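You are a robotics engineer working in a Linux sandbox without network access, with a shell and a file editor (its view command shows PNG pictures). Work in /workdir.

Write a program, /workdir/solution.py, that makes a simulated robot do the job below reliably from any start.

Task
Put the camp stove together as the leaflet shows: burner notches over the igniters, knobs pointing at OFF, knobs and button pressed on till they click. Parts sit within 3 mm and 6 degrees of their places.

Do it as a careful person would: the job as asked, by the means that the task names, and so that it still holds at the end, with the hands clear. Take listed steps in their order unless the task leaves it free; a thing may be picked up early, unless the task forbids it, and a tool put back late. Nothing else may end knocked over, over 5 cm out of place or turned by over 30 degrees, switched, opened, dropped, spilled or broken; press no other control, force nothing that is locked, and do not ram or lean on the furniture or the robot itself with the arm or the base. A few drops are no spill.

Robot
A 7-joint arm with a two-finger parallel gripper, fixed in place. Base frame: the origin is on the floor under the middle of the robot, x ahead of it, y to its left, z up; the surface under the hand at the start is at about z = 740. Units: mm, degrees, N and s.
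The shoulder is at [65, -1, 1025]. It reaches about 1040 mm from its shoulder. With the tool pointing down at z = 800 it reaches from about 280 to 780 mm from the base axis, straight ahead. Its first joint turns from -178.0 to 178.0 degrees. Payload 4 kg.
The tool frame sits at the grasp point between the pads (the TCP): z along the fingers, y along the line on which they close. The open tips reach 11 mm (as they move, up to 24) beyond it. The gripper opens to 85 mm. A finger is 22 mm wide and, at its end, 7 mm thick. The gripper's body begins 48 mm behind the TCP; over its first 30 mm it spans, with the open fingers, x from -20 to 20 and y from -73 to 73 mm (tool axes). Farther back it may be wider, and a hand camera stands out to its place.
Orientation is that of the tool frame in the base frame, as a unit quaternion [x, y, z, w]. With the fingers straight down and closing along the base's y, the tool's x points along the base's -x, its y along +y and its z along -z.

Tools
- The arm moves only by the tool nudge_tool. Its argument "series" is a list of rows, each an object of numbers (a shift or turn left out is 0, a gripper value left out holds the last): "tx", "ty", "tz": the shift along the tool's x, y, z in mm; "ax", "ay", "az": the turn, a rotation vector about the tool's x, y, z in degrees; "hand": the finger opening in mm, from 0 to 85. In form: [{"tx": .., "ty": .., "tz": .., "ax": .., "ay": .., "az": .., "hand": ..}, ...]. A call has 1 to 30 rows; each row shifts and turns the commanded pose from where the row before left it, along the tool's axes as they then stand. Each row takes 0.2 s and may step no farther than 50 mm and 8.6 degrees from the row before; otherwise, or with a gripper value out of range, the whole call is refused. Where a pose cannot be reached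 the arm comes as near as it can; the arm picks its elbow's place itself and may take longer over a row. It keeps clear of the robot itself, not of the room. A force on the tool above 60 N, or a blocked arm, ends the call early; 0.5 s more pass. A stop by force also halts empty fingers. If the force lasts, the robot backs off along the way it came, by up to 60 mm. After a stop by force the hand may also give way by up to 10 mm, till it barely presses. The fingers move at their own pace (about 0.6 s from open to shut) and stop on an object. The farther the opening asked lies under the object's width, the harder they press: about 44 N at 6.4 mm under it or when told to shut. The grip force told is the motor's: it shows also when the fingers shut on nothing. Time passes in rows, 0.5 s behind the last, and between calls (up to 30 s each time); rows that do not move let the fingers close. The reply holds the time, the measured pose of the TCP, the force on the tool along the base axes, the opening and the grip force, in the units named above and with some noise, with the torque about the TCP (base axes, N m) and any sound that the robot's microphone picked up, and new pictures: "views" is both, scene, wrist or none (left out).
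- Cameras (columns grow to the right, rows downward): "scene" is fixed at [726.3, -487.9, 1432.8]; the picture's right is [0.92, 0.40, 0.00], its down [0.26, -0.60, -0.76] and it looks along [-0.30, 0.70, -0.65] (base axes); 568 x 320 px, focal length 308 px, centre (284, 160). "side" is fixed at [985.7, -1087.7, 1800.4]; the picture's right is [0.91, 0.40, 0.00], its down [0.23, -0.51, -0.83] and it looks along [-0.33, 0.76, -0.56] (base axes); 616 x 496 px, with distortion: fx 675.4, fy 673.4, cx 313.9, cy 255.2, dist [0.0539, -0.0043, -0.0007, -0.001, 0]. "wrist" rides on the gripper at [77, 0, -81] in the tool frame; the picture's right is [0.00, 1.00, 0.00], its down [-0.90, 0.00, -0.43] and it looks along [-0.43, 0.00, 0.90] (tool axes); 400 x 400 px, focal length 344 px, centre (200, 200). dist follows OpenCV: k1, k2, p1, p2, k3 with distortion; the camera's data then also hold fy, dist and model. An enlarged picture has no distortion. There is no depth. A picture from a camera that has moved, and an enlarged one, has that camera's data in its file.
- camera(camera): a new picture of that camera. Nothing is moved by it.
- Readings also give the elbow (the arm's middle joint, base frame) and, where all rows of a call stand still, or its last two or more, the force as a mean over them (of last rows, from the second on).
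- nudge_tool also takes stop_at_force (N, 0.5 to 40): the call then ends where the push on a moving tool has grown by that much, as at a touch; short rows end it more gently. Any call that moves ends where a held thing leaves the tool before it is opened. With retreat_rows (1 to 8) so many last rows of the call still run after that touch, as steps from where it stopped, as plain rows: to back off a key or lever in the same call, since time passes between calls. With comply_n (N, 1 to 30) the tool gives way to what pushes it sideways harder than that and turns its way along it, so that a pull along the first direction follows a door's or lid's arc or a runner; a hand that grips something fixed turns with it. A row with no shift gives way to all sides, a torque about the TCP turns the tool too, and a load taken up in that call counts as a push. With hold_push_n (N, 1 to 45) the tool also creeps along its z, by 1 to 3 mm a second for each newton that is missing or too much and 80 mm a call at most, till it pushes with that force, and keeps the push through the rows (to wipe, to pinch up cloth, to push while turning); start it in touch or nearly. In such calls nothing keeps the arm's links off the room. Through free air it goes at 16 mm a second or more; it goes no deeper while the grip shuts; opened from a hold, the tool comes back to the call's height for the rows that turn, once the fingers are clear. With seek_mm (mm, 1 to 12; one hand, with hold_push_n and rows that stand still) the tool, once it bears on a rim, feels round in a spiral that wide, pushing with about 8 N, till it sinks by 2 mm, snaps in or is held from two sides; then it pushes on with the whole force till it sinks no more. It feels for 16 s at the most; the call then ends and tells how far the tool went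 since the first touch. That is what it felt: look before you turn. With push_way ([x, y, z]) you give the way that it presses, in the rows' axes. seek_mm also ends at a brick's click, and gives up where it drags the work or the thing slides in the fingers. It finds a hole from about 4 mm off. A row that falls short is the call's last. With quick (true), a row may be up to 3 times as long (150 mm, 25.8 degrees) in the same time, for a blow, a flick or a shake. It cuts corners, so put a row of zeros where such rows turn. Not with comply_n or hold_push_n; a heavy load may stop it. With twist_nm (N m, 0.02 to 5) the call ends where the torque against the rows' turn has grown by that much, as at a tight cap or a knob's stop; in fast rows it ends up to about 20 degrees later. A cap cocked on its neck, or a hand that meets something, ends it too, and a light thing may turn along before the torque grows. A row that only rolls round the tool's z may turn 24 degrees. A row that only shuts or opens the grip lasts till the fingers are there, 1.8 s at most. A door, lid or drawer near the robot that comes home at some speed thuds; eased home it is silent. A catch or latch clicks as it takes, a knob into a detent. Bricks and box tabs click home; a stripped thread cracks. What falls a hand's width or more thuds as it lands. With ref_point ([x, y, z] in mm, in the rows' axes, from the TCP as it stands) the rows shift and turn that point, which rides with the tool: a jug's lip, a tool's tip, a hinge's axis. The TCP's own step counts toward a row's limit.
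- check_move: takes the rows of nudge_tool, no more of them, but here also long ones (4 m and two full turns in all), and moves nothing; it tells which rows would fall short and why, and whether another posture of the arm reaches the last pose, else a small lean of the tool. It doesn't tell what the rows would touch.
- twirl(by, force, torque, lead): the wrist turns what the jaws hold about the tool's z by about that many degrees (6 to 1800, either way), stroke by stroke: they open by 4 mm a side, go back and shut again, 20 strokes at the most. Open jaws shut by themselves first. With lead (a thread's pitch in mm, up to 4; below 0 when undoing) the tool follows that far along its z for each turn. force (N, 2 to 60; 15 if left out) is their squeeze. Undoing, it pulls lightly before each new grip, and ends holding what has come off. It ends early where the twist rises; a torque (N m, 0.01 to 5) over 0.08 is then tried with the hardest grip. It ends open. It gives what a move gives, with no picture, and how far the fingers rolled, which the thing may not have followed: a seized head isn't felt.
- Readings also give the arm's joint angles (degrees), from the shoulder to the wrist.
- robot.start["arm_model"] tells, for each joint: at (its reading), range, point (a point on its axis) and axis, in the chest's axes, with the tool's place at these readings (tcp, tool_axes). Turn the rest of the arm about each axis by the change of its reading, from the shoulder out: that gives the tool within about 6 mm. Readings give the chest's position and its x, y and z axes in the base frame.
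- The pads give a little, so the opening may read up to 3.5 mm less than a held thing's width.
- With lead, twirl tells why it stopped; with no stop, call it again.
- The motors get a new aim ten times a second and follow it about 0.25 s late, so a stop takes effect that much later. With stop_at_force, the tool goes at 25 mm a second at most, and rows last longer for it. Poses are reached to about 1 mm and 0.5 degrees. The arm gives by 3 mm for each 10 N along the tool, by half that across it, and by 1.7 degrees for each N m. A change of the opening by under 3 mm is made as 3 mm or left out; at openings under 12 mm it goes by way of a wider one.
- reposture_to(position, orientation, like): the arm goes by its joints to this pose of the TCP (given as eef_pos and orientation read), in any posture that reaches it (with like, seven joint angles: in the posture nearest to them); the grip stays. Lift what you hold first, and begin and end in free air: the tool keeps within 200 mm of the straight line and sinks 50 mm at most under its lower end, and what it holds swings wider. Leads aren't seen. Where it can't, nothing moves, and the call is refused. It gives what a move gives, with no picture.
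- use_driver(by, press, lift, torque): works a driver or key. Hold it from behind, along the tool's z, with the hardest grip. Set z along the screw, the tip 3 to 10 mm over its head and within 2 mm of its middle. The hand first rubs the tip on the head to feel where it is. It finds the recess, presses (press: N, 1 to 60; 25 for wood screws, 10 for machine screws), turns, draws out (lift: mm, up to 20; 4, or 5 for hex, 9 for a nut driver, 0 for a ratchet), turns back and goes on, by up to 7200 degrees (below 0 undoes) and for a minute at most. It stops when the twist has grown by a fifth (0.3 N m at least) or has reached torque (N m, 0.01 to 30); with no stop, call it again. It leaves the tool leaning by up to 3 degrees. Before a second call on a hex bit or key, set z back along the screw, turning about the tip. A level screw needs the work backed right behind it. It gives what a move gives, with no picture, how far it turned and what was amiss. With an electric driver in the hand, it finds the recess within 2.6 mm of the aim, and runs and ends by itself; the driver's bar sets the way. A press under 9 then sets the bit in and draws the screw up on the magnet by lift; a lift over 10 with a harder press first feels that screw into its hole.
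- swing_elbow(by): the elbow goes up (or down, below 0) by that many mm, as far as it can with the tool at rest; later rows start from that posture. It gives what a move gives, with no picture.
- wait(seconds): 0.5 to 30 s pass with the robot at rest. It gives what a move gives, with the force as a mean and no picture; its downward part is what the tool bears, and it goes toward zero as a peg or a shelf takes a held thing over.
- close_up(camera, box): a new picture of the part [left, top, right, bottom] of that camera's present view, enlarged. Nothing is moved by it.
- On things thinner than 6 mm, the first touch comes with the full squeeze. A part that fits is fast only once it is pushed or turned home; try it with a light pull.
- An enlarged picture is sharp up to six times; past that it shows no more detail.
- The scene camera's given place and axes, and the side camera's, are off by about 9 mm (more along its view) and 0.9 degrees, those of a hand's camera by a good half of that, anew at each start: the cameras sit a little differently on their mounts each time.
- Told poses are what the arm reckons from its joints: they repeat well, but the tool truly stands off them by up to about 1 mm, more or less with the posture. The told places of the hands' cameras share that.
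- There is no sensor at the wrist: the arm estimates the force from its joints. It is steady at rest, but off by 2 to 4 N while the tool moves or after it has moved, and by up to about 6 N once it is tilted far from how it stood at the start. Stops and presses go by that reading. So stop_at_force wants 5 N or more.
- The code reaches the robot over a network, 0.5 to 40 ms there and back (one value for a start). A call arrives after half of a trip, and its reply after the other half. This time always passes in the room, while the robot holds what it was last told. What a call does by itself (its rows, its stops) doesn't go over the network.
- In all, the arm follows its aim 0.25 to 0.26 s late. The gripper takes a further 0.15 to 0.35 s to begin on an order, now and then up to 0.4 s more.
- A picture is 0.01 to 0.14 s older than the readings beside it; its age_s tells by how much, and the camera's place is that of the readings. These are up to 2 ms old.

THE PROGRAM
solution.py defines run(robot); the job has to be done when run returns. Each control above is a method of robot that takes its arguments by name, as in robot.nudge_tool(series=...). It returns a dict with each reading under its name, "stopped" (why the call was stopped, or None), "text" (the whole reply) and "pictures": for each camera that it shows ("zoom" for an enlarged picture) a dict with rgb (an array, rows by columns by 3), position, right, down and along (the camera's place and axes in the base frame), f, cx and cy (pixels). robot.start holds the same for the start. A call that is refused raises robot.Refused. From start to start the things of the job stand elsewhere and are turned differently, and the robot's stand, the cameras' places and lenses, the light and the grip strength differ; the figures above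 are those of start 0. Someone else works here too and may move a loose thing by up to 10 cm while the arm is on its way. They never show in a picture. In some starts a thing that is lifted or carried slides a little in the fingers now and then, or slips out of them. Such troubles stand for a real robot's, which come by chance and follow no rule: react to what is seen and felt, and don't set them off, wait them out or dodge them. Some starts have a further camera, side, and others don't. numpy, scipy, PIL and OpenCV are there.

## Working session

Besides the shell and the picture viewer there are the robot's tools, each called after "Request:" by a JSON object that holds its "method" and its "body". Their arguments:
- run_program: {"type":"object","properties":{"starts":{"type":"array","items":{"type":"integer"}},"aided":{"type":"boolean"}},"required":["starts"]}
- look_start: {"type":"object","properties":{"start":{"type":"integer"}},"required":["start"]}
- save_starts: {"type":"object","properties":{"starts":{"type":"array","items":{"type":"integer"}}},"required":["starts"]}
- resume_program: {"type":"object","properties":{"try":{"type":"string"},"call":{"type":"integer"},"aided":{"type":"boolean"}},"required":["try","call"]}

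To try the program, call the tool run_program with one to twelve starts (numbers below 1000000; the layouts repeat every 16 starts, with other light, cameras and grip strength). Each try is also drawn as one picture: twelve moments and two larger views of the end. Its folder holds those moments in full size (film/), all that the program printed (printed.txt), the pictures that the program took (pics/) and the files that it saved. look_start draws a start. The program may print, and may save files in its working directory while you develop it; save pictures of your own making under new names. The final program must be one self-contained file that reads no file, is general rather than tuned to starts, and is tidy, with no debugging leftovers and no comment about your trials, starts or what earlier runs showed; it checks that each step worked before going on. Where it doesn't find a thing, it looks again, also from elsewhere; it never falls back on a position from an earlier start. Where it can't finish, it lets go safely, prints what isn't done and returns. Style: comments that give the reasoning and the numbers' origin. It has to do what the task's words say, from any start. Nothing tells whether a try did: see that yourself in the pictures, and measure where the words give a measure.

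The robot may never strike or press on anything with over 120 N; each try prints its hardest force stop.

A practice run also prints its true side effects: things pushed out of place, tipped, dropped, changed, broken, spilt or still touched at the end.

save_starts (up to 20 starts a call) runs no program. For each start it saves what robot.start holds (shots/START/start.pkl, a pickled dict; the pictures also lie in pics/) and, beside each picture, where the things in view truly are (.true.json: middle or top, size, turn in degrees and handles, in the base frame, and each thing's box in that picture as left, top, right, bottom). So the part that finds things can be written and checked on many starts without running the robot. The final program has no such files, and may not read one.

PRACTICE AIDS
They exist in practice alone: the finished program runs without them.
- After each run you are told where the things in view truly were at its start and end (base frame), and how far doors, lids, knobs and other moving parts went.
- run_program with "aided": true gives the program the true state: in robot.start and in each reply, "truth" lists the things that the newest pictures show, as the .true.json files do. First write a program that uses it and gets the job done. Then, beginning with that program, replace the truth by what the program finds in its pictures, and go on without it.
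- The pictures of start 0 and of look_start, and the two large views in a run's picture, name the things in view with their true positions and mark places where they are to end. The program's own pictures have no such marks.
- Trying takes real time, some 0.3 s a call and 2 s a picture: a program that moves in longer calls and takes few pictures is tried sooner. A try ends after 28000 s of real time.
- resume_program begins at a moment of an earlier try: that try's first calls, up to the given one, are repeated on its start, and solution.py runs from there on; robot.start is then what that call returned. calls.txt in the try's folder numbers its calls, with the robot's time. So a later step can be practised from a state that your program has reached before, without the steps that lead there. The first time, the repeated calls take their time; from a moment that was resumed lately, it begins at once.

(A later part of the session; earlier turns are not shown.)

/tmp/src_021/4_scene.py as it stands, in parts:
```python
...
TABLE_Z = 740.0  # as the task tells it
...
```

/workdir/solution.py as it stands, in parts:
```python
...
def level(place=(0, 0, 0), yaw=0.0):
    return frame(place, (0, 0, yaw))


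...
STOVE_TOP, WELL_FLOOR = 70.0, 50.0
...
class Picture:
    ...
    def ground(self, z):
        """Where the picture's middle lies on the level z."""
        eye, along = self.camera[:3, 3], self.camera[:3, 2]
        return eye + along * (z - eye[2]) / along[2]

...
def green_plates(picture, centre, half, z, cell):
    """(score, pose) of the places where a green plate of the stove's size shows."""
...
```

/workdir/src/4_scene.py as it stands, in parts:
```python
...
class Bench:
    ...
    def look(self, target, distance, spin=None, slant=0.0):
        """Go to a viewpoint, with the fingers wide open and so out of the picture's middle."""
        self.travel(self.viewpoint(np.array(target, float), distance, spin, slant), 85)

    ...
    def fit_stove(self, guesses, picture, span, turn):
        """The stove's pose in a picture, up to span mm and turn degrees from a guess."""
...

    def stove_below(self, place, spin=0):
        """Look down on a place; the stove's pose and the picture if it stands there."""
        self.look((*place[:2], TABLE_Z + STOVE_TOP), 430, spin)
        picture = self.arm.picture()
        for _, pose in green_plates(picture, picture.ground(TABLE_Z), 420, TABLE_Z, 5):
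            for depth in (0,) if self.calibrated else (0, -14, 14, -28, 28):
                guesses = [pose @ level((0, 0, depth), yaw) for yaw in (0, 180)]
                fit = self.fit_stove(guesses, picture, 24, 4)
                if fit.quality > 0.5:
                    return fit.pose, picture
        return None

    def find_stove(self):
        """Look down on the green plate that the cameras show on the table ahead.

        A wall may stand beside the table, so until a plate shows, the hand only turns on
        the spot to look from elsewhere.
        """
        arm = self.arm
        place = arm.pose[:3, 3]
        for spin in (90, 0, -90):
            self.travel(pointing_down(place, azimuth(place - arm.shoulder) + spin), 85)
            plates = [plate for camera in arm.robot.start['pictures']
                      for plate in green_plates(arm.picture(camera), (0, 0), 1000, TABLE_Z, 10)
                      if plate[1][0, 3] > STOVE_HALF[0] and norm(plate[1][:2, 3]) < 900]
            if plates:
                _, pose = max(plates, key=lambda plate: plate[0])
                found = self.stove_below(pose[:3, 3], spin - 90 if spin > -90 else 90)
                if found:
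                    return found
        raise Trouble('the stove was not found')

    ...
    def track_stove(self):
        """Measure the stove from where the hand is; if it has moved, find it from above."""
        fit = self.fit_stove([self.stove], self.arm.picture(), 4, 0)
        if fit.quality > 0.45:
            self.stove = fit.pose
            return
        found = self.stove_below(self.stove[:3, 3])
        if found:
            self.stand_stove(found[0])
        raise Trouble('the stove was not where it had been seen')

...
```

```bash
cd /workdir && cat dev/dbg.py dev/mk.sh dev/score.py; ls runs | tail -15; ls start0 start0/pics
```

```text
# ======================= development only =======================
import time as _time
np.set_printoptions(precision=2, suppress=True, linewidth=200)
_log = open('log.txt', 'w')
_state = dict(n=0, calls=0, job=None, where='')
def _p(*a):
    print(*a, file=_log, flush=True)
def _d(pose):
    return f'{pose[:3,3]} {turn_of(pose)}'
_refine = refine
_pinit = Picture.__init__
def _pinit2(self, data, mount=np.eye(4), opening=None):
    _pinit(self, data, mount, opening); self.opening_ = opening
Picture.__init__ = _pinit2
_pending = []
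def _flush():
    if not _pending: return
    fit, shape, pic, bodies, caller = max(_pending, key=lambda e: round(e[0].quality, 2))
    qs = ' '.join('%.2f' % e[0].quality for e in _pending)
    _pending.clear(); _state['last'] = fit
    _state['n'] += 1
    im = cv2.resize(pic.rgb, None, fx=1.5, fy=1.5, interpolation=cv2.INTER_CUBIC)
    which, n = pic.edges(shape, fit.pose, bodies)
    for u in (pic.project(carry(fit.pose, shape.points[which])) + 0.5) * 1.5 - 0.5:
        cv2.circle(im, (int(round(u[0] * 16)), int(round(u[1] * 16))), 14, (255, 0, 0), -1, cv2.LINE_AA, 4)
    cv2.imwrite(f"fit_{_state['n']:03d}_{caller}.jpg", im[..., ::-1])
    import pickle
    names = {id(k.shape): k.name for k in KINDS}; names[id(STOVE)] = 'stove'
    pickle.dump(dict(png=cv2.imencode('.png', pic.rgb)[1], told=pic.told, mount=pic.mount, focal=pic.focal, middle=pic.middle, opening=pic.opening_, shape=names[id(shape)], pose=fit.pose, quality=fit.quality, bodies=[(names[id(b)], q) for b, q in bodies], caller=caller), open(f"fit_{_state['n']:03d}.pkl", 'wb'))
    _p(f"      fit {_state['n']} {caller} q={fit.quality:.2f} n={len(which)} ({qs}) spread={fit.spread}")
def refine(shape, pose, pictures, bodies, *a, **k):
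    fit = _refine(shape, pose, pictures, bodies, *a, **k)
    import sys
    caller = sys._getframe(1).f_code.co_name
    if caller not in ('sightings', 'note', 'calibrate', 'fit_anyhow', 'fit_in_views'):
        if _pending and (_pending[0][2] is not pictures[0] or _pending[0][1] is not shape): _flush()
        _pending.append((fit, shape, pictures[0], bodies, caller))
    return fit
_nudge = Arm.nudge
def _nudge2(self, rows, **o):
    _flush()
    r = _nudge(self, rows, **o)
    t = self.reading
    extra = [k for k in t if k not in ('stopped', 'text', 'clock', 'eef_pos', 'orientation', 'ft_force', 'moment', 'gripper_width', 'gripper_force', 'joint angles', 'elbow', 'chest position', 'chest axes', 'pictures', 'truth') and not k.startswith('joints allow') and k != 'mean force']
    if r or o or extra or 'reach' in t['text'] or any('hand' in x for x in rows[:1]) and len(rows) <= 3:
        _p(f"      nudge t={t['clock']} {o} pos={t['eef_pos']} F={t['ft_force']} w={t['gripper_width']} gf={t['gripper_force']} stopped={r and r[:110]} {[(k, t[k]) for k in extra]}", t['text'][:300] if 'reach' in t['text'] else '')
    return r
Arm.nudge = _nudge2
_move = Arm.move
def _move2(self, pose, *a, **k):
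    import sys
    far = norm(pose[:3,3]-self.pose[:3,3])
    try:
        _move(self, pose, *a, **k)
    finally:
        m = inv(pose) @ self.pose
        if _state.get('moves') or norm(m[:3,3]) > 4: _p(f'        move {sys._getframe(1).f_code.co_name} {far:.0f} miss {_d(m)}')
Arm.move = _move2
_state['moves'] = False
def _wrap(cls, name, after=None):
    f = getattr(cls, name)
    def g(self, *a, **k):
        job = self
        part = a[0] if a and isinstance(a[0], Part) else None
        before = None if part is None or part.in_hand is None else part.in_hand.copy(), job.bench.stove
        _state['fits'] = []
        try:
            r = f(self, *a, **k)
        except Trouble as e:
            _flush()
            _p(f"  !! {name} t={job.arm.reading['clock']}: {e}")
            raise
        _flush()
        _p(f"  {name} t={job.arm.reading['clock']}", after(job, a, r, before) if after else '')
        return r
    setattr(cls, name, g)
def _heldchange(job, a, r, before):
    h = a[0].in_hand
    return f"change {h[:3,3]-before[0][:3,3]} {turn_of(h @ inv(before[0]))} F={job.arm.reading['ft_force']} w={job.arm.opening}"
_wrap(Job, 'prepare', lambda j, a, r, b: f'stove {_d(j.bench.stove)} mount {_d(j.arm.mount)} parts {len(j.bench.parts)}')
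_wrap(Job, 'locate', lambda j, a, r, b: f'===== {r.kind.name} {_d(r.pose)}')
_wrap(Job, 'inspect', lambda j, a, r, b: f'{r} {_d(a[0].pose)}')
_wrap(Job, 'triangulate', lambda j, a, r, b: f'{r} {_d(a[0].pose)}')
_wrap(Job, 'take', lambda j, a, r, b: f"tilt {np.degrees(np.arcsin(j.arm.pose[2,0])):.0f} q={j.arm.reading['joint angles']}")
_wrap(Job, 'measure_held', _heldchange)
_wrap(Job, 'carry_over', lambda j, a, r, b: f"q={j.arm.reading['joint angles']}")
_wrap(Job, 'is_down', lambda j, a, r, b: f'{r} part in goal ' + _d(inv(a[1]) @ a[0].pose))
_wrap(Job, 'put_on', lambda j, a, r, b: f"stove change {_d(inv(b[1]) @ j.bench.stove)}")
_wrap(Job, 'release')
_wrap(Job, 'verify', lambda j, a, r, b: f'{_d(inv(a[0].pose) @ _state["last"].pose)} stove change {_d(inv(b[1]) @ j.bench.stove)}')
_run = run
def run(robot):
    try:
        _run(robot)
    finally:
        _p('cpu', _time.process_time())
_wrap(Job, 'press')

_wrap(Job, 'recover', lambda j, a, r, b: f'{r.kind.name} {_d(r.pose)} tilt {tilt_of(r.pose):.0f} from {a[1]}')
_wrap(Job, 'empty_hand')
_fiv = fit_in_views
def fit_in_views(shape, pose, first, second, bodies):
    fit = _fiv(shape, pose, first, second, bodies)
    if _pending and _pending[0][4] != 'views': _flush()
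    _pending.append((fit, shape, first, bodies, 'views'))
    return fit
_strays = strays
def strays(*a):
    r = _strays(*a); _p('      strays', np.round(r)); return r
#!/bin/sh
cd /workdir; cat src/[1-9]*.py dev/dbg.py $1 > solution.py
"""Summarise dev logs of the given run folders."""
import sys,re,glob
for d in sys.argv[1:]:
    L=open(d+'/log.txt').read().split('\n')
    q=[(float(re.search(r'q=([0-9.]+)',l).group(1)),l.split()[1],l.split()[2]) for l in L if l.startswith('      fit ')]
    print(d[5:],'low:',' '.join(f'{n}:{c}:{v}' for v,n,c in q if v<0.62), '| tri',sum('triangulate t' in l for l in L),'seek',sum('seek_mm' in l for l in L))
030_start72
030_start8
030_start9
031_start160
031_start161
031_start162
031_start163
031_start164
031_start165
031_start166
031_start167
031_start168
031_start169
031_start170
031_start171
start0:
pics

start0/pics:
000_scene.json
000_scene.png
000_side.json
000_side.png
000_wrist.json
000_wrist.png
```

```bash
cd /workdir && cp -r src /tmp/src_031 && python3 - <<'E'
p='src/4_scene.py'
s=open(p).read()
old=s[s.index("    def stove_below"):s.index("    def find_stove")]
new='''    def stove_below(self, rough, spin=0):
        """Look down on a rough pose; the stove's pose and the picture if it stands near."""
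        self.look((*rough[:2, 3], TABLE_Z + STOVE_TOP), 430, spin)
        picture = self.arm.picture()
        plates = green_plates(picture, picture.ground(TABLE_Z), 420, TABLE_Z, 5)
        depths = (0,) if self.calibrated else (0, -14, 14, -28, 28)
        for span, pose, depth in itertools.product(
                (24, 72), [pose for _, pose in plates] + [rough], depths):
            guesses = [pose @ level((0, 0, depth), yaw) for yaw in (0, 180)]
            fit = self.fit_stove(guesses, picture, span, 4)
            if fit.quality > 0.5:
                return fit.pose, picture
        return None

'''
s=s.replace(old,new)
s=s.replace("found = self.stove_below(pose[:3, 3], spin - 90 if spin > -90 else 90)","found = self.stove_below(pose, spin - 90 if spin > -90 else 90)")
s=s.replace("found = self.stove_below(self.stove[:3, 3])","found = self.stove_below(self.stove)")
open(p,'w').write(s)
E
sh dev/mk.sh; python3 -c "import ast;ast.parse(open('solution.py').read())"; cat dev/green.py | head -50
```

```text
import sys; sys.path.insert(0,'/workdir/dev')
from lib import *
np.set_printoptions(precision=1,suppress=True,linewidth=200)
def stove_truth(s):
    t=[x for x in truth(s) if x['name']=='camp stove'][0]; return np.array(t['centre'][:2]),t['yaw']
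def err(pose,s):
    c,y=stove_truth(s); return norm(pose[:2,3]-c),abs(wrap(yaw_of(pose)-y,180))
seen=set(); rows=[]
for d in sorted(glob.glob('/workdir/runs/0[1-9]*_start*'),reverse=True):
    s=int(d.split('start')[1])
    if s in seen or int(d.split('/')[-1][:3])<17: continue
    w=sorted(glob.glob(d+'/pics/*_wrist.png'))
    if len(w)<3: continue
    seen.add(s)
    p=Picture(load(w[2]),opening=85)
    pl=green_plates(p,p.ground(TABLE_Z),420,TABLE_Z,5)
    rows.append((err(pl[0][1],s) if pl else (999,99),s,pl[0][0] if pl else 0))
print('below: ',' '.join('%d:%.0f/%.0f(%.2f)'%(s,*e,q) for e,s,q in sorted(rows,reverse=True)[:14]),len(rows))
rows=[]
for d in glob.glob('/workdir/shots/*')+glob.glob('/workdir/runs/03[1-9]_start*'):
    s=int(d.split('start')[-1].split('/')[-1]); pl=[]
    for f in glob.glob(d+'/pics/000_*.png'):
        pl+=[x for x in green_plates(Picture(load(f)),(0,0),1000,TABLE_Z,10) if x[1][0,3]>210 and norm(x[1][:2,3])<900]
    b=max(pl,key=lambda x:x[0]); rows.append((err(b[1],s),s,b[0]))
print('afar: ',' '.join('%d:%.0f/%.0f(%.2f)'%(s,*e,q) for e,s,q in sorted(rows,reverse=True)[:12]),len(rows),'least',min(r[2] for r in rows))
```

Request:
{"method": "run_program", "body": {"starts": [164,165,172,173,174,175,176,177,178,179,180,181]}}

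```text
start 164: the program ran to its end; ended at 529 s after 359 calls; force stops 0; side effects: none; picture: runs/032_start164/film.png
truly, at the start (base frame, mm): camp stove middle [600.0, 427.0, 782.0], turned -39.0 degrees; large drip bowl middle [93.0, 614.0, 753.0], turned 134.0 degrees; large burner head middle [291.0, 366.0, 750.0], turned 136.0 degrees; large flame cap middle [266.0, 581.0, 746.0], turned 74.0 degrees; pan support middle [340.0, 737.0, 761.0], turned -48.0 degrees; small drip bowl middle [682.0, 0.0, 753.0], turned 133.0 degrees; small burner head middle [537.0, 91.0, 750.0], turned 23.0 degrees; small flame cap middle [444.0, 237.0, 746.0], turned 116.0 degrees; pan support middle [881.0, 202.0, 761.0], turned 136.0 degrees; stove knob middle [195.0, 690.0, 754.0], turned 108.0 degrees; stove knob middle [753.0, 99.0, 754.0], turned -86.0 degrees; igniter button middle [808.0, -52.0, 749.0], turned -59.0 degrees
truly, at the end (base frame, mm): camp stove middle [600.0, 427.0, 782.0], turned -39.0 degrees; large drip bowl middle [536.0, 512.0, 807.0], turned 138.0 degrees; large burner head middle [537.0, 512.0, 820.0], turned -38.0 degrees; large flame cap middle [536.0, 512.0, 830.0], turned 81.0 degrees; pan support middle [536.0, 512.0, 831.0], turned -39.0 degrees; small drip bowl middle [697.0, 384.0, 807.0], turned 129.0 degrees; small burner head middle [698.0, 383.0, 820.0], turned -38.0 degrees; small flame cap middle [697.0, 384.0, 830.0], turned 168.0 degrees; pan support middle [697.0, 384.0, 831.0], turned 141.0 degrees; stove knob middle [453.0, 408.0, 827.0], turned -38.0 degrees; stove knob middle [614.0, 280.0, 827.0], turned -38.0 degrees; igniter button middle [534.0, 344.0, 822.0], turned -67.0 degrees
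The stove is put together.

start 165: the program ran to its end; ended at 524 s after 350 calls; force stops 0; side effects: none; picture: runs/032_start165/film.png
truly, at the start (base frame, mm): camp stove middle [542.0, -53.0, 782.0], turned -89.0 degrees; large drip bowl middle [412.0, 435.0, 753.0], turned 3.0 degrees; large burner head middle [368.0, 231.0, 750.0], turned -106.0 degrees; large flame cap middle [343.0, 64.0, 746.0], turned 100.0 degrees; pan support middle [628.0, 293.0, 761.0], turned -109.0 degrees; small drip bowl middle [355.0, -496.0, 753.0], turned -115.0 degrees; small burner head middle [340.0, -151.0, 750.0], turned -30.0 degrees; small flame cap middle [334.0, -65.0, 746.0], turned 19.0 degrees; pan support middle [616.0, -430.0, 761.0], turned -83.0 degrees; stove knob middle [474.0, 223.0, 754.0], turned -51.0 degrees; stove knob middle [452.0, -345.0, 754.0], turned -127.0 degrees; igniter button middle [489.0, -490.0, 749.0], turned -177.0 degrees
truly, at the end (base frame, mm): camp stove middle [542.0, -53.0, 782.0], turned -89.0 degrees; large drip bowl middle [568.0, 51.0, 807.0], turned 4.0 degrees; large burner head middle [568.0, 51.0, 820.0], turned -89.0 degrees; large flame cap middle [567.0, 51.0, 830.0], turned 100.0 degrees; pan support middle [567.0, 51.0, 831.0], turned -89.0 degrees; small drip bowl middle [571.0, -155.0, 807.0], turned -115.0 degrees; small burner head middle [570.0, -155.0, 820.0], turned -90.0 degrees; small flame cap middle [571.0, -156.0, 830.0], turned 20.0 degrees; pan support middle [571.0, -156.0, 831.0], turned -89.0 degrees; stove knob middle [434.0, 49.0, 827.0], turned -91.0 degrees; stove knob middle [437.0, -157.0, 827.0], turned -90.0 degrees; igniter button middle [435.0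, -54.0, 822.0], turned -176.0 degrees
The stove is put together.

start 172: the program ran to its end; ended at 572 s after 379 calls; force stops 0; side effects: none; picture: runs/032_start172/film.png
truly, at the start (base frame, mm): camp stove middle [444.0, 487.0, 782.0], turned -44.0 degrees; large drip bowl middle [-25.0, 706.0, 753.0], turned -108.0 degrees; large burner head middle [156.0, 580.0, 750.0], turned -38.0 degrees; large flame cap middle [299.0, 311.0, 746.0], turned 85.0 degrees; pan support middle [229.0, 794.0, 761.0], turned 150.0 degrees; small drip bowl middle [582.0, 102.0, 753.0], turned 134.0 degrees; small burner head middle [446.0, 183.0, 750.0], turned -101.0 degrees; small flame cap middle [543.0, 214.0, 746.0], turned 112.0 degrees; pan support middle [744.0, 289.0, 761.0], turned 143.0 degrees; stove knob middle [87.0, 632.0, 754.0], turned -12.0 degrees; stove knob middle [684.0, 145.0, 754.0], turned 147.0 degrees; igniter button middle [726.0, 113.0, 749.0], turned -59.0 degrees
truly, at the end (base frame, mm): camp stove middle [444.0, 487.0, 782.0], turned -44.0 degrees; large drip bowl middle [389.0, 578.0, 807.0], turned -91.0 degrees; large burner head middle [389.0, 578.0, 820.0], turned -44.0 degrees; large flame cap middle [389.0, 578.0, 830.0], turned 57.0 degrees; pan support middle [388.0, 578.0, 831.0], turned 136.0 degrees; small drip bowl middle [537.0, 436.0, 807.0], turned 137.0 degrees; small burner head middle [537.0, 436.0, 820.0], turned -43.0 degrees; small flame cap middle [537.0, 435.0, 830.0], turned 114.0 degrees; pan support middle [537.0, 436.0, 831.0], turned 136.0 degrees; stove knob middle [296.0, 482.0, 827.0], turned -43.0 degrees; stove knob middle [445.0, 339.0, 827.0], turned -44.0 degrees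; igniter button middle [371.0, 410.0, 822.0], turned -58.0 degrees
small burner head, try 1: a move was stopped: stopped in row 7: the held thing left the tool; the commanded pose is now the measured one
The stove is put together.

start 173: the program ran to its end; ended at 518 s after 362 calls; force stops 0; side effects: none; picture: runs/032_start173/film.png
truly, at the start (base frame, mm): camp stove middle [458.0, 529.0, 782.0], turned -45.0 degrees; large drip bowl middle [-13.0, 713.0, 753.0], turned -154.0 degrees; large burner head middle [151.0, 530.0, 750.0], turned -152.0 degrees; large flame cap middle [292.0, 421.0, 746.0], turned 45.0 degrees; pan support middle [272.0, 817.0, 761.0], turned -57.0 degrees; small drip bowl middle [686.0, 48.0, 753.0], turned -76.0 degrees; small burner head middle [574.0, 288.0, 750.0], turned -121.0 degrees; small flame cap middle [398.0, 271.0, 746.0], turned 115.0 degrees; pan support middle [747.0, 347.0, 761.0], turned -35.0 degrees; stove knob middle [171.0, 698.0, 754.0], turned 3.0 degrees; stove knob middle [641.0, 243.0, 754.0], turned 6.0 degrees; igniter button middle [853.0, 153.0, 749.0], turned -105.0 degrees
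truly, at the end (base frame, mm): camp stove middle [458.0, 529.0, 782.0], turned -45.0 degrees; large drip bowl middle [404.0, 621.0, 807.0], turned -155.0 degrees; large burner head middle [405.0, 621.0, 820.0], turned -45.0 degrees; large flame cap middle [404.0, 621.0, 830.0], turned 59.0 degrees; pan support middle [405.0, 621.0, 831.0], turned -45.0 degrees; small drip bowl middle [550.0, 475.0, 807.0], turned -77.0 degrees; small burner head middle [551.0, 476.0, 820.0], turned -45.0 degrees; small flame cap middle [551.0, 476.0, 830.0], turned 100.0 degrees; pan support middle [550.0, 475.0, 831.0], turned -45.0 degrees; stove knob middle [310.0, 527.0, 827.0], turned -45.0 degrees; stove knob middle [456.0, 381.0, 827.0], turned -45.0 degrees; igniter button middle [383.0, 454.0, 822.0], turned -106.0 degrees
The stove is put together.

start 174: the program ran to its end; ended at 521 s after 350 calls; force stops 0; side effects: none; picture: runs/032_start174/film.png
truly, at the start (base frame, mm): camp stove middle [422.0, 410.0, 782.0], turned -39.0 degrees; large drip bowl middle [-45.0, 635.0, 753.0], turned -97.0 degrees; large burner head middle [106.0, 510.0, 750.0], turned -75.0 degrees; large flame cap middle [149.0, 361.0, 746.0], turned -93.0 degrees; pan support middle [216.0, 743.0, 761.0], turned -65.0 degrees; small drip bowl middle [555.0, -36.0, 753.0], turned 130.0 degrees; small burner head middle [379.0, 163.0, 750.0], turned -54.0 degrees; small flame cap middle [280.0, 244.0, 746.0], turned -75.0 degrees; pan support middle [750.0, 213.0, 761.0], turned 23.0 degrees; stove knob middle [167.0, 568.0, 754.0], turned 31.0 degrees; stove knob middle [608.0, 112.0, 754.0], turned -105.0 degrees; igniter button middle [717.0, -55.0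, 749.0], turned -1.0 degrees
truly, at the end (base frame, mm): camp stove middle [422.0, 410.0, 782.0], turned -39.0 degrees; large drip bowl middle [359.0, 497.0, 807.0], turned -92.0 degrees; large burner head middle [359.0, 496.0, 820.0], turned -40.0 degrees; large flame cap middle [359.0, 496.0, 830.0], turned -88.0 degrees; pan support middle [358.0, 496.0, 831.0], turned -39.0 degrees; small drip bowl middle [518.0, 365.0, 807.0], turned 138.0 degrees; small burner head middle [519.0, 366.0, 820.0], turned -39.0 degrees; small flame cap middle [519.0, 366.0, 830.0], turned -69.0 degrees; pan support middle [519.0, 366.0, 831.0], turned 51.0 degrees; stove knob middle [274.0, 393.0, 827.0], turned -39.0 degrees; stove knob middle [434.0, 263.0, 827.0], turned -41.0 degrees; igniter button middle [354.0, 328.0, 822.0], turned 5.0 degrees
The stove is put together.

start 175: the program ran to its end; ended at 518 s after 351 calls; force stops 0; side effects: none; picture: runs/032_start175/film.png
truly, at the start (base frame, mm): camp stove middle [592.0, 446.0, 782.0], turned -49.0 degrees; large drip bowl middle [125.0, 664.0, 753.0], turned -138.0 degrees; large burner head middle [399.0, 316.0, 750.0], turned 145.0 degrees; large flame cap middle [270.0, 442.0, 746.0], turned -55.0 degrees; pan support middle [350.0, 748.0, 761.0], turned 143.0 degrees; small drip bowl middle [716.0, -12.0, 753.0], turned -10.0 degrees; small burner head middle [449.0, 250.0, 750.0], turned -18.0 degrees; small flame cap middle [676.0, 137.0, 746.0], turned -20.0 degrees; pan support middle [907.0, 162.0, 761.0], turned 45.0 degrees; stove knob middle [302.0, 575.0, 754.0], turned -146.0 degrees; stove knob middle [740.0, 183.0, 754.0], turned -93.0 degrees; igniter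 button middle [813.0, 91.0, 749.0], turned -65.0 degrees
truly, at the end (base frame, mm): camp stove middle [592.0, 447.0, 782.0], turned -49.0 degrees; large drip bowl middle [544.0, 540.0, 807.0], turned -142.0 degrees; large burner head middle [545.0, 542.0, 820.0], turned -49.0 degrees; large flame cap middle [545.0, 541.0, 830.0], turned 1.0 degrees; pan support middle [545.0, 541.0, 831.0], turned 131.0 degrees; small drip bowl middle [680.0, 386.0, 807.0], turned -15.0 degrees; small burner head middle [680.0, 386.0, 820.0], turned -49.0 degrees; small flame cap middle [680.0, 386.0, 830.0], turned -25.0 degrees; pan support middle [680.0, 386.0, 831.0], turned 41.0 degrees; stove knob middle [444.0, 454.0, 827.0], turned -48.0 degrees; stove knob middle [580.0, 299.0, 827.0], turned -49.0 degrees; igniter button middle [512.0, 376.0, 822.0], turned -69.0 degrees
The stove is put together.

start 176: the program ran to its end; ended at 652 s after 410 calls; force stops 0; side effects: none; picture: runs/032_start176/film.png
truly, at the start (base frame, mm): camp stove middle [468.0, 401.0, 782.0], turned -43.0 degrees; large drip bowl middle [-22.0, 587.0, 753.0], turned -127.0 degrees; large burner head middle [122.0, 431.0, 750.0], turned 39.0 degrees; large flame cap middle [181.0, 358.0, 746.0], turned -8.0 degrees; pan support middle [276.0, 686.0, 761.0], turned 38.0 degrees; small drip bowl middle [629.0, -50.0, 753.0], turned -90.0 degrees; small burner head middle [343.0, 195.0, 750.0], turned -105.0 degrees; small flame cap middle [461.0, 94.0, 746.0], turned -56.0 degrees; pan support middle [746.0, 202.0, 761.0], turned -33.0 degrees; stove knob middle [193.0, 547.0, 754.0], turned -177.0 degrees; stove knob middle [596.0, 88.0, 754.0], turned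 -132.0 degrees; igniter button middle [831.0, 45.0, 749.0], turned 158.0 degrees
truly, at the end (base frame, mm): camp stove middle [468.0, 401.0, 782.0], turned -43.0 degrees; large drip bowl middle [412.0, 492.0, 807.0], turned -125.0 degrees; large burner head middle [412.0, 491.0, 820.0], turned -44.0 degrees; large flame cap middle [411.0, 491.0, 830.0], turned -8.0 degrees; pan support middle [412.0, 491.0, 831.0], turned 46.0 degrees; small drip bowl middle [561.0, 348.0, 807.0], turned -88.0 degrees; small burner head middle [561.0, 350.0, 820.0], turned -44.0 degrees; small flame cap middle [561.0, 350.0, 830.0], turned -54.0 degrees; pan support middle [561.0, 350.0, 831.0], turned -43.0 degrees; stove knob middle [320.0, 395.0, 827.0], turned -42.0 degrees; stove knob middle [470.0, 253.0, 827.0], turned -42.0 degrees; igniter button middle [395.0, 324.0, 822.0], turned 160.0 degrees
large burner head, try 1: it did not go down on to its seat
large flame cap, try 1: it was no longer where it had been seen
The stove is put together.

start 177: the program ran to its end; ended at 532 s after 347 calls; force stops 0; side effects: none; picture: runs/032_start177/film.png
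truly, at the start (base frame, mm): camp stove middle [410.0, 497.0, 782.0], turned -47.0 degrees; large drip bowl middle [-117.0, 651.0, 753.0], turned -137.0 degrees; large burner head middle [166.0, 426.0, 750.0], turned -163.0 degrees; large flame cap middle [45.0, 500.0, 746.0], turned 110.0 degrees; pan support middle [147.0, 761.0, 761.0], turned -57.0 degrees; small drip bowl middle [508.0, 54.0, 753.0], turned -86.0 degrees; small burner head middle [737.0, 66.0, 750.0], turned -19.0 degrees; small flame cap middle [410.0, 224.0, 746.0], turned 147.0 degrees; pan support middle [704.0, 271.0, 761.0], turned -35.0 degrees; stove knob middle [37.0, 644.0, 754.0], turned 68.0 degrees; stove knob middle [521.0, 213.0, 754.0], turned 148.0 degrees; igniter button middle [614.0, -30.0, 749.0], turned -1.0 degrees
truly, at the end (base frame, mm): camp stove middle [410.0, 497.0, 782.0], turned -47.0 degrees; large drip bowl middle [359.0, 592.0, 807.0], turned -142.0 degrees; large burner head middle [359.0, 591.0, 820.0], turned -47.0 degrees; large flame cap middle [359.0, 591.0, 830.0], turned 108.0 degrees; pan support middle [359.0, 591.0, 831.0], turned -47.0 degrees; small drip bowl middle [499.0, 440.0, 807.0], turned -87.0 degrees; small burner head middle [499.0, 440.0, 820.0], turned -47.0 degrees; small flame cap middle [500.0, 440.0, 830.0], turned 145.0 degrees; pan support middle [499.0, 441.0, 831.0], turned -47.0 degrees; stove knob middle [261.0, 500.0, 827.0], turned -48.0 degrees; stove knob middle [402.0, 349.0, 827.0], turned -46.0 degrees; igniter button middle [332.0, 425.0, 822.0], turned -28.0 degrees
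The stove is put together.

start 178: the program ran to its end; ended at 516 s after 356 calls; force stops 0; side effects: none; picture: runs/032_start178/film.png
truly, at the start (base frame, mm): camp stove middle [435.0, 445.0, 782.0], turned -50.0 degrees; large drip bowl middle [-51.0, 625.0, 753.0], turned 152.0 degrees; large burner head middle [91.0, 451.0, 750.0], turned 36.0 degrees; large flame cap middle [185.0, 577.0, 746.0], turned -42.0 degrees; pan support middle [164.0, 777.0, 761.0], turned 49.0 degrees; small drip bowl middle [597.0, -17.0, 753.0], turned -49.0 degrees; small burner head middle [433.0, 146.0, 750.0], turned -17.0 degrees; small flame cap middle [320.0, 228.0, 746.0], turned 180.0 degrees; pan support middle [754.0, 206.0, 761.0], turned 21.0 degrees; stove knob middle [93.0, 556.0, 754.0], turned -13.0 degrees; stove knob middle [679.0, 44.0, 754.0], turned -44.0 degrees; igniter button middle [720.0, -29.0, 749.0], turned 48.0 degrees
truly, at the end (base frame, mm): camp stove middle [435.0, 445.0, 782.0], turned -50.0 degrees; large drip bowl middle [388.0, 541.0, 807.0], turned 147.0 degrees; large burner head middle [389.0, 541.0, 820.0], turned -51.0 degrees; large flame cap middle [388.0, 542.0, 830.0], turned -46.0 degrees; pan support middle [388.0, 541.0, 831.0], turned 40.0 degrees; small drip bowl middle [522.0, 383.0, 807.0], turned -54.0 degrees; small burner head middle [521.0, 383.0, 820.0], turned -50.0 degrees; small flame cap middle [521.0, 384.0, 830.0], turned 171.0 degrees; pan support middle [521.0, 384.0, 831.0], turned 40.0 degrees; stove knob middle [287.0, 456.0, 827.0], turned -51.0 degrees; stove knob middle [419.0, 298.0, 827.0], turned -49.0 degrees; igniter button middle [353.0, 377.0, 822.0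], turned 44.0 degrees
The stove is put together.

start 179: the program ran to its end; ended at 578 s after 373 calls; force stops 0; side effects: none; picture: runs/032_start179/film.png
truly, at the start (base frame, mm): camp stove middle [494.0, 423.0, 782.0], turned -45.0 degrees; large drip bowl middle [55.0, 620.0, 753.0], turned 8.0 degrees; large burner head middle [195.0, 401.0, 750.0], turned -29.0 degrees; large flame cap middle [167.0, 518.0, 746.0], turned -57.0 degrees; pan support middle [321.0, 724.0, 761.0], turned 152.0 degrees; small drip bowl middle [626.0, 16.0, 753.0], turned 52.0 degrees; small burner head middle [523.0, 84.0, 750.0], turned 115.0 degrees; small flame cap middle [286.0, 353.0, 746.0], turned 167.0 degrees; pan support middle [781.0, 237.0, 761.0], turned -33.0 degrees; stove knob middle [254.0, 548.0, 754.0], turned -56.0 degrees; stove knob middle [632.0, 177.0, 754.0], turned -87.0 degrees; igniter button middle [823.0, -13.0, 749.0], turned 117.0 degrees
truly, at the end (base frame, mm): camp stove middle [494.0, 423.0, 782.0], turned -45.0 degrees; large drip bowl middle [440.0, 515.0, 807.0], turned 9.0 degrees; large burner head middle [440.0, 515.0, 820.0], turned -45.0 degrees; large flame cap middle [440.0, 516.0, 830.0], turned -57.0 degrees; pan support middle [440.0, 514.0, 831.0], turned 135.0 degrees; small drip bowl middle [585.0, 369.0, 807.0], turned 50.0 degrees; small burner head middle [585.0, 369.0, 820.0], turned -44.0 degrees; small flame cap middle [586.0, 369.0, 830.0], turned 167.0 degrees; pan support middle [586.0, 370.0, 831.0], turned -45.0 degrees; stove knob middle [346.0, 421.0, 827.0], turned -47.0 degrees; stove knob middle [491.0, 275.0, 827.0], turned -47.0 degrees; igniter button middle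 [419.0, 348.0, 822.0], turned 117.0 degrees
knob, try 1: it was no longer where it had been seen
The stove is put together.

start 180: the program ran to its end; ended at 520 s after 355 calls; force stops 0; side effects: none; picture: runs/032_start180/film.png
truly, at the start (base frame, mm): camp stove middle [600.0, 427.0, 782.0], turned -39.0 degrees; large drip bowl middle [93.0, 614.0, 753.0], turned 134.0 degrees; large burner head middle [291.0, 366.0, 750.0], turned 136.0 degrees; large flame cap middle [266.0, 581.0, 746.0], turned 74.0 degrees; pan support middle [340.0, 737.0, 761.0], turned -48.0 degrees; small drip bowl middle [682.0, 0.0, 753.0], turned 133.0 degrees; small burner head middle [537.0, 91.0, 750.0], turned 23.0 degrees; small flame cap middle [444.0, 237.0, 746.0], turned 116.0 degrees; pan support middle [881.0, 202.0, 761.0], turned 136.0 degrees; stove knob middle [195.0, 690.0, 754.0], turned 108.0 degrees; stove knob middle [753.0, 99.0, 754.0], turned -86.0 degrees; igniter button middle [808.0, -52.0, 749.0], turned -59.0 degrees
truly, at the end (base frame, mm): camp stove middle [600.0, 427.0, 782.0], turned -39.0 degrees; large drip bowl middle [536.0, 512.0, 807.0], turned 141.0 degrees; large burner head middle [536.0, 513.0, 820.0], turned -39.0 degrees; large flame cap middle [537.0, 512.0, 830.0], turned 81.0 degrees; pan support middle [536.0, 511.0, 831.0], turned -39.0 degrees; small drip bowl middle [698.0, 383.0, 807.0], turned 141.0 degrees; small burner head middle [697.0, 384.0, 820.0], turned -39.0 degrees; small flame cap middle [698.0, 384.0, 830.0], turned 167.0 degrees; pan support middle [697.0, 383.0, 831.0], turned 141.0 degrees; stove knob middle [453.0, 408.0, 827.0], turned -39.0 degrees; stove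 knob middle [614.0, 280.0, 827.0], turned -39.0 degrees; igniter button middle [534.0, 344.0, 822.0], turned -53.0 degrees
knob, try 1: it was no longer where it had been seen
The stove is put together.

start 181: the program ran to its end; ended at 622 s after 406 calls; force stops 0; side effects: none; picture: runs/032_start181/film.png
truly, at the start (base frame, mm): camp stove middle [542.0, -53.0, 782.0], turned -89.0 degrees; large drip bowl middle [412.0, 435.0, 753.0], turned 3.0 degrees; large burner head middle [368.0, 231.0, 750.0], turned -106.0 degrees; large flame cap middle [343.0, 64.0, 746.0], turned 100.0 degrees; pan support middle [628.0, 293.0, 761.0], turned -109.0 degrees; small drip bowl middle [355.0, -496.0, 753.0], turned -115.0 degrees; small burner head middle [340.0, -151.0, 750.0], turned -30.0 degrees; small flame cap middle [334.0, -65.0, 746.0], turned 19.0 degrees; pan support middle [616.0, -430.0, 761.0], turned -83.0 degrees; stove knob middle [474.0, 223.0, 754.0], turned -51.0 degrees; stove knob middle [452.0, -345.0, 754.0], turned -127.0 degrees; igniter button middle [489.0, -490.0, 749.0], turned -177.0 degrees
truly, at the end (base frame, mm): camp stove middle [542.0, -53.0, 782.0], turned -89.0 degrees; large drip bowl middle [568.0, 50.0, 807.0], turned 3.0 degrees; large burner head middle [567.0, 51.0, 820.0], turned -89.0 degrees; large flame cap middle [567.0, 51.0, 830.0], turned 100.0 degrees; pan support middle [566.0, 51.0, 831.0], turned -89.0 degrees; small drip bowl middle [571.0, -155.0, 807.0], turned -114.0 degrees; small burner head middle [571.0, -156.0, 820.0], turned -87.0 degrees; small flame cap middle [571.0, -156.0, 830.0], turned 36.0 degrees; pan support middle [570.0, -155.0, 831.0],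 turned -89.0 degrees; stove knob middle [434.0, 49.0, 827.0], turned -89.0 degrees; stove knob middle [437.0, -157.0, 827.0], turned -88.0 degrees; igniter button middle [435.0, -54.0, 822.0], turned -178.0 degrees
small flame cap, try 1: it did not go down on to its seat
The stove is put together.
```

```bash
cd /workdir && python3 dev/score.py runs/032_*; echo; grep -n "did not go down" runs/032_start176/log.txt runs/032_start181/log.txt; n=$(grep -n "did not go down" runs/032_start176/log.txt | head -1 | cut -d: -f1); sed -n "$((n-28)),$((n+14))p" runs/032_start176/log.txt | cut -c1-260
```

```text
032_start164 low:  | tri 0 seek 0
032_start165 low:  | tri 0 seek 0
032_start172 low:  | tri 1 seek 1
032_start173 low:  | tri 0 seek 0
032_start174 low: 10:measure_held:0.6 88:fit_stove:0.61 | tri 0 seek 1
032_start175 low:  | tri 0 seek 0
032_start176 low: 48:inspect:0.14 | tri 1 seek 1
032_start177 low:  | tri 0 seek 0
032_start178 low:  | tri 0 seek 0
032_start179 low: 70:inspect:0.25 | tri 0 seek 1
032_start180 low: 70:inspect:0.09 | tri 0 seek 1
032_start181 low:  | tri 1 seek 5

runs/032_start176/log.txt:87:  !! put_on t=196.8: it did not go down on to its seat
runs/032_start181/log.txt:167:  !! put_on t=297.4: it did not go down on to its seat
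      fit 19 fit_stove q=0.93 n=584 (0.93 0.93 0.92 0.93 0.92) spread=[0.09 0.11 0.15 0.08 0.07 0.03]
      fit 20 verify q=0.94 n=582 (0.94) spread=[0.05 0.05 0.1  0.22 0.22 5.  ]
  verify t=148.5 [-0.07 -1.2   1.09] [-0.3  -0.33 -0.  ] stove change [-0.05 -0.31 -0.29] [ 0.04 -0.01  0.05]
  empty_hand t=148.5 
      fit 21 inspect q=0.96 n=272 (0.96 0.96) spread=[0.02 0.02 0.01 0.01 0.01 0.07]
  inspect t=151.6 True [122.16 430.76 740.  ] [ 0.    0.   39.55]
  locate t=151.6 ===== large burner head [122.16 430.76 740.  ] [ 0.    0.   39.55]
      fit 22 inspect q=0.84 n=355 (0.84 0.84) spread=[0.02 0.02 0.01 0.01 0.01 0.09]
  inspect t=163.4 True [121.83 431.16 740.01] [ 0.    0.   39.36]
      nudge t=166.6 {'stop_at_force': 8} pos=[122.0, 430.9, 761.9] F=[-0.6, 1.9, -1.8] w=72.4 gf=0.0 stopped=None [] 
      nudge t=168.1 {} pos=[122.2, 431.4, 762.1] F=[0.1, 2.3, -1.8] w=57.0 gf=38.7 stopped=None [] 
  take t=168.1 tilt -0 q=[90.9, 41.4, 13.9, 108.7, -17.9, 32.1, -71.0]
  carry_over t=172.9 q=[71.2, 56.1, 37.5, 57.0, -31.7, 75.6, -127.9]
      fit 23 measure_held q=0.79 n=355 (0.79 0.79 0.79 0.79 0.74 0.74 0.74 0.74) spread=[0.05 0.02 0.06 0.12 0.1  0.12]
  measure_held t=172.9 change [ 0.46 -0.04 -0.84] [ 0.15 -0.07 -0.17] F=[-1.1, 2.1, -2.3] w=57.0
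      fit 24 fit_stove q=0.95 n=176 (0.73 0.92 0.95 0.93 0.93) spread=[0.09 0.13 0.19 0.06 0.06 0.05]
  carry_over t=174.6 q=[71.4, 52.2, 37.5, 66.1, -30.9, 71.0, -123.6]
      fit 25 measure_held q=0.78 n=356 (0.77 0.77 0.78 0.77 0.77 0.75 0.76 0.76) spread=[0.05 0.03 0.06 0.12 0.1  0.18]
  measure_held t=175.7 change [-0.04  0.    0.02] [ 0.02 -0.12 17.86] F=[-1.2, 1.2, -1.8] w=57.0
      nudge t=177.2 {'stop_at_force': 8} pos=[411.8, 491.4, 845.6] F=[-0.3, 2.9, -1.8] w=57.0 gf=38.2 stopped=None [] 
      nudge t=179.3 {'stop_at_force': 8} pos=[412.2, 491.4, 839.5] F=[-0.5, 2.6, -1.1] w=57.0 gf=38.9 stopped=stopped in row 8: the force on the tool changed by as much as was asked; the commanded pose now lies on the ro [('stopped in row 8', "the force on the
      fit 26 measure_held q=0.78 n=355 (0.76 0.76 0.76 0.76 0.77 0.76 0.77 0.78) spread=[0.05 0.03 0.06 0.11 0.1  0.22]
  measure_held t=179.3 change [ 0.1   0.01 -0.04] [ 0.09  0.62 15.61] F=[-0.5, 2.6, -1.1] w=57.0
  is_down t=179.3 False part in goal [0.57 0.14 8.29] [ -0.48  -0.47 -15.46]
      nudge t=196.8 {'hold_push_n': 10, 'push_way': [0.0030601071037488336, -0.009520333211662124, 0.9999499982499388], 'seek_mm': 4} pos=[411.1, 493.8, 836.1] F=[1.7, -7.3, 7.7] w=57.0 gf=37.7 stopped=None [('the tool went since the first touch', [-1.1, 2.5, 
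      fit 27 measure_held q=0.77 n=343 (0.34 0.35 0.77 0.32 0.74 0.36 0.76 0.33) spread=[0.06 0.03 0.06 0.1  0.08 0.21]
  measure_held t=196.8 change [ 1.63  0.03 -0.38] [ -2.07  10.32 -15.05] F=[1.7, -7.3, 7.7] w=57.0
  is_down t=196.8 False part in goal [-0.08 -0.12  5.33] [ -7.07 -10.46  -1.78]
  !! put_on t=196.8: it did not go down on to its seat
      nudge t=210.1 {'stop_at_force': 8} pos=[54.0, 575.3, 761.1] F=[0.2, 1.5, -0.6] w=57.0 gf=38.0 stopped=stopped in row 12: the force on the tool changed by as much as was asked; the commanded pose now lies on the r [('stopped in row 12', "the force on the 
      nudge t=211.6 {} pos=[53.4, 575.0, 761.3] F=[-2.0, 2.5, -1.4] w=66.5 gf=0.0 stopped=None [] 
  release t=213.1 
  empty_hand t=213.1 
  empty_hand t=213.1 
      fit 28 fit_stove q=0.93 n=595 (0.93 0.93 0.93 0.93 0.93) spread=[0.1  0.11 0.18 0.08 0.08 0.04]
      fit 29 verify q=0.96 n=700 (0.96) spread=[0.04 0.04 0.1  0.26 0.27 5.  ]
  verify t=216.9 [0.23 1.09 0.71] [-0.41 -0.26 -0.  ] stove change [-0.38 -0.23 -0.15] [0.12 0.04 0.01]
      strays [[ 52. 575. 775.]
 [ 32. 367. 775.]]
      fit 30 views q=0.86 n=363 (0.86 0.80 0.80 0.80 0.86 0.86 0.86 0.80 0.81 0.80) spread=[inf inf inf inf inf inf]
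  triangulate t=243.6 True [ 53.46 575.   740.  ] [ 0.    0.   44.71]
  recover t=243.6 large burner head [ 53.46 575.   740.  ] [ 0.    0.   44.71] tilt 0 from [ 53.01 575.16 750.1 ]
      fit 31 inspect q=0.92 n=272 (0.92 0.92) spread=[0.02 0.02 0.01 0.01 0.01 0.07]
```

```bash
cd /workdir && n=$(grep -n "did not go down" runs/032_start181/log.txt | head -1 | cut -d: -f1); sed -n "$((n-28)),$((n+14))p" runs/032_start181/log.txt | cut -c1-260
```

```text
      fit 43 fit_stove q=0.91 n=430 (0.83 0.91 0.90 0.91 0.90) spread=[0.09 0.1  0.18 0.07 0.07 0.03]
      fit 44 verify q=1.00 n=195 (1.00) spread=[0.09 0.09 0.1  0.72 0.7  5.  ]
  verify t=256.6 [-0.16  0.47  0.13] [-0.47 -0.26  0.  ] stove change [ 0.62 -1.23 -0.92] [-0.06 -0.13  0.06]
  empty_hand t=256.6 
      fit 45 inspect q=1.00 n=193 (1.00 1.00) spread=[0.01 0.01 0.01 0.01 0.01 5.  ]
  inspect t=259.8 True [333.66 -64.48 740.01] [ 0.   -0.   -0.07]
  locate t=259.8 ===== small flame cap [333.66 -64.48 740.01] [ 0.   -0.   -0.07]
      fit 46 inspect q=0.94 n=234 (0.94 0.94) spread=[0.02 0.02 0.01 0.01 0.01 5.  ]
  inspect t=266.1 True [332.41 -64.95 740.01] [ 0.    0.   -0.09]
      nudge t=268.8 {'stop_at_force': 8} pos=[335.3, -65.5, 763.6] F=[-0.3, -2.1, 1.2] w=59.2 gf=0.0 stopped=None [] 
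      nudge t=270.4 {} pos=[335.3, -65.4, 763.4] F=[0.1, -1.8, 0.8] w=44.7 gf=30.0 stopped=None [] 
  take t=270.4 tilt -8 q=[-16.7, 34.6, -3.5, 129.2, 3.7, 24.3, -5.2]
  carry_over t=274.6 q=[-18.6, 39.6, -2.8, 82.1, 2.6, 66.1, 0.8]
      fit 47 measure_held q=0.89 n=234 (0.35 0.23 0.60 0.61 0.61 0.61 0.89 0.89) spread=[0.05 0.04 0.07 0.42 0.08 2.93]
  measure_held t=274.6 change [-2.19 -0.19 -2.45] [-0.03 -0.05  0.04] F=[1.4, -1.5, -0.8] w=44.7
      fit 48 fit_stove q=0.80 n=159 (0.69 0.80 0.80 0.77 0.78) spread=[0.09 0.19 0.24 0.06 0.07 0.04]
  carry_over t=276.2 q=[-18.4, 45.3, -2.6, 70.9, 1.8, 72.0, 1.0]
      fit 49 measure_held q=0.88 n=234 (0.88 0.88 0.88 0.88 0.88 0.88 0.88 0.88) spread=[0.05 0.13 0.07 0.41 0.08 2.9 ]
  measure_held t=277.3 change [-0.03 -0.01 -0.01] [ 0.06 -0.09 -0.02] F=[0.4, -2.7, 0.4] w=44.7
      nudge t=278.3 {'stop_at_force': 8} pos=[573.6, -156.3, 853.4] F=[-0.3, -3.9, -0.2] w=44.7 gf=29.4 stopped=None [] 
      nudge t=280.1 {'stop_at_force': 8} pos=[574.3, -155.8, 850.4] F=[0.1, -3.2, 1.0] w=44.7 gf=29.6 stopped=stopped in row 6: the force on the tool changed by as much as was asked; the commanded pose now lies on the ro [('stopped in row 6', "the force on the
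      fit 50 measure_held q=0.92 n=232 (0.48 0.35 0.92 0.48 0.57 0.60 0.59 0.59) spread=[0.04 0.13 0.06 0.27 0.1  2.94]
  measure_held t=280.1 change [-0.91 -0.02  0.01] [  0.14 -10.16  -0.  ] F=[0.1, -3.2, 1.0] w=44.7
  is_down t=280.1 False part in goal [0.31 0.67 5.39] [ 2.52  9.91 -0.19]
      nudge t=297.4 {'hold_push_n': 10, 'push_way': [0.13638705868815884, -0.0037000905511611858, 0.9906487165248365], 'seek_mm': 4} pos=[567.8, -155.3, 847.1] F=[10.1, -5.5, 5.8] w=44.7 gf=29.5 stopped=None [('the tool went since the first touch', [-6.1, 0.7,
      fit 51 measure_held q=0.88 n=234 (0.52 0.53 0.59 0.60 0.56 0.52 0.61 0.59 0.52 0.53 0.57 0.57 0.59 0.60 0.61 0.60 0.52 0.53 0.88 0.88 0.88 0.88 0.88 0.88) spread=[0.06 0.13 0.06 0.15 0.08 2.95]
  measure_held t=297.4 change [ 0.81  0.02 -0.47] [-0.23 10.24 -0.  ] F=[10.1, -5.5, 5.8] w=44.7
  is_down t=297.4 False part in goal [-4.91  1.27  2.37] [-0.01 -1.1  -1.83]
  !! put_on t=297.4: it did not go down on to its seat
      nudge t=310.1 {'stop_at_force': 8} pos=[439.2, 365.2, 762.8] F=[1.1, -2.0, 1.0] w=44.7 gf=29.4 stopped=stopped in row 11: the force on the tool changed by as much as was asked; the commanded pose now lies on the r [('stopped in row 11', "the force on the
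      nudge t=311.6 {} pos=[439.2, 365.3, 762.8] F=[1.4, -1.7, 0.6] w=53.1 gf=0.0 stopped=None [] 
  release t=313.1 
  empty_hand t=313.1 
  empty_hand t=313.1 
      fit 52 fit_stove q=0.88 n=476 (0.85 0.88 0.88 0.88 0.88) spread=[0.08 0.1  0.16 0.07 0.07 0.03]
      fit 53 verify q=0.98 n=213 (0.98) spread=[0.22 0.12 0.17 0.38 0.69 0.18]
  verify t=317.9 [-0.3  -0.41  1.7 ] [-2.06  0.21  2.44] stove change [-0.06 -1.28 -0.38] [-0.15 -0.04  0.04]
      strays [[439. 364. 775.]
 [250. 419. 775.]]
      fit 54 views q=0.94 n=227 (0.93 0.63 0.64 0.60 0.47 0.93 0.93 0.93 0.93 0.94) spread=[inf inf inf inf inf inf]
  triangulate t=342.3 True [439.36 364.76 740.  ] [  0.     0.   147.75]
  recover t=342.3 small flame cap [439.36 364.76 740.  ] [  0.     0.   147.75] tilt 0 from [436.47 364.96 747.61]
      fit 55 inspect q=0.98 n=193 (0.98 0.98) spread=[0.01 0.01 0.01 0.01 0.01 5.  ]
```

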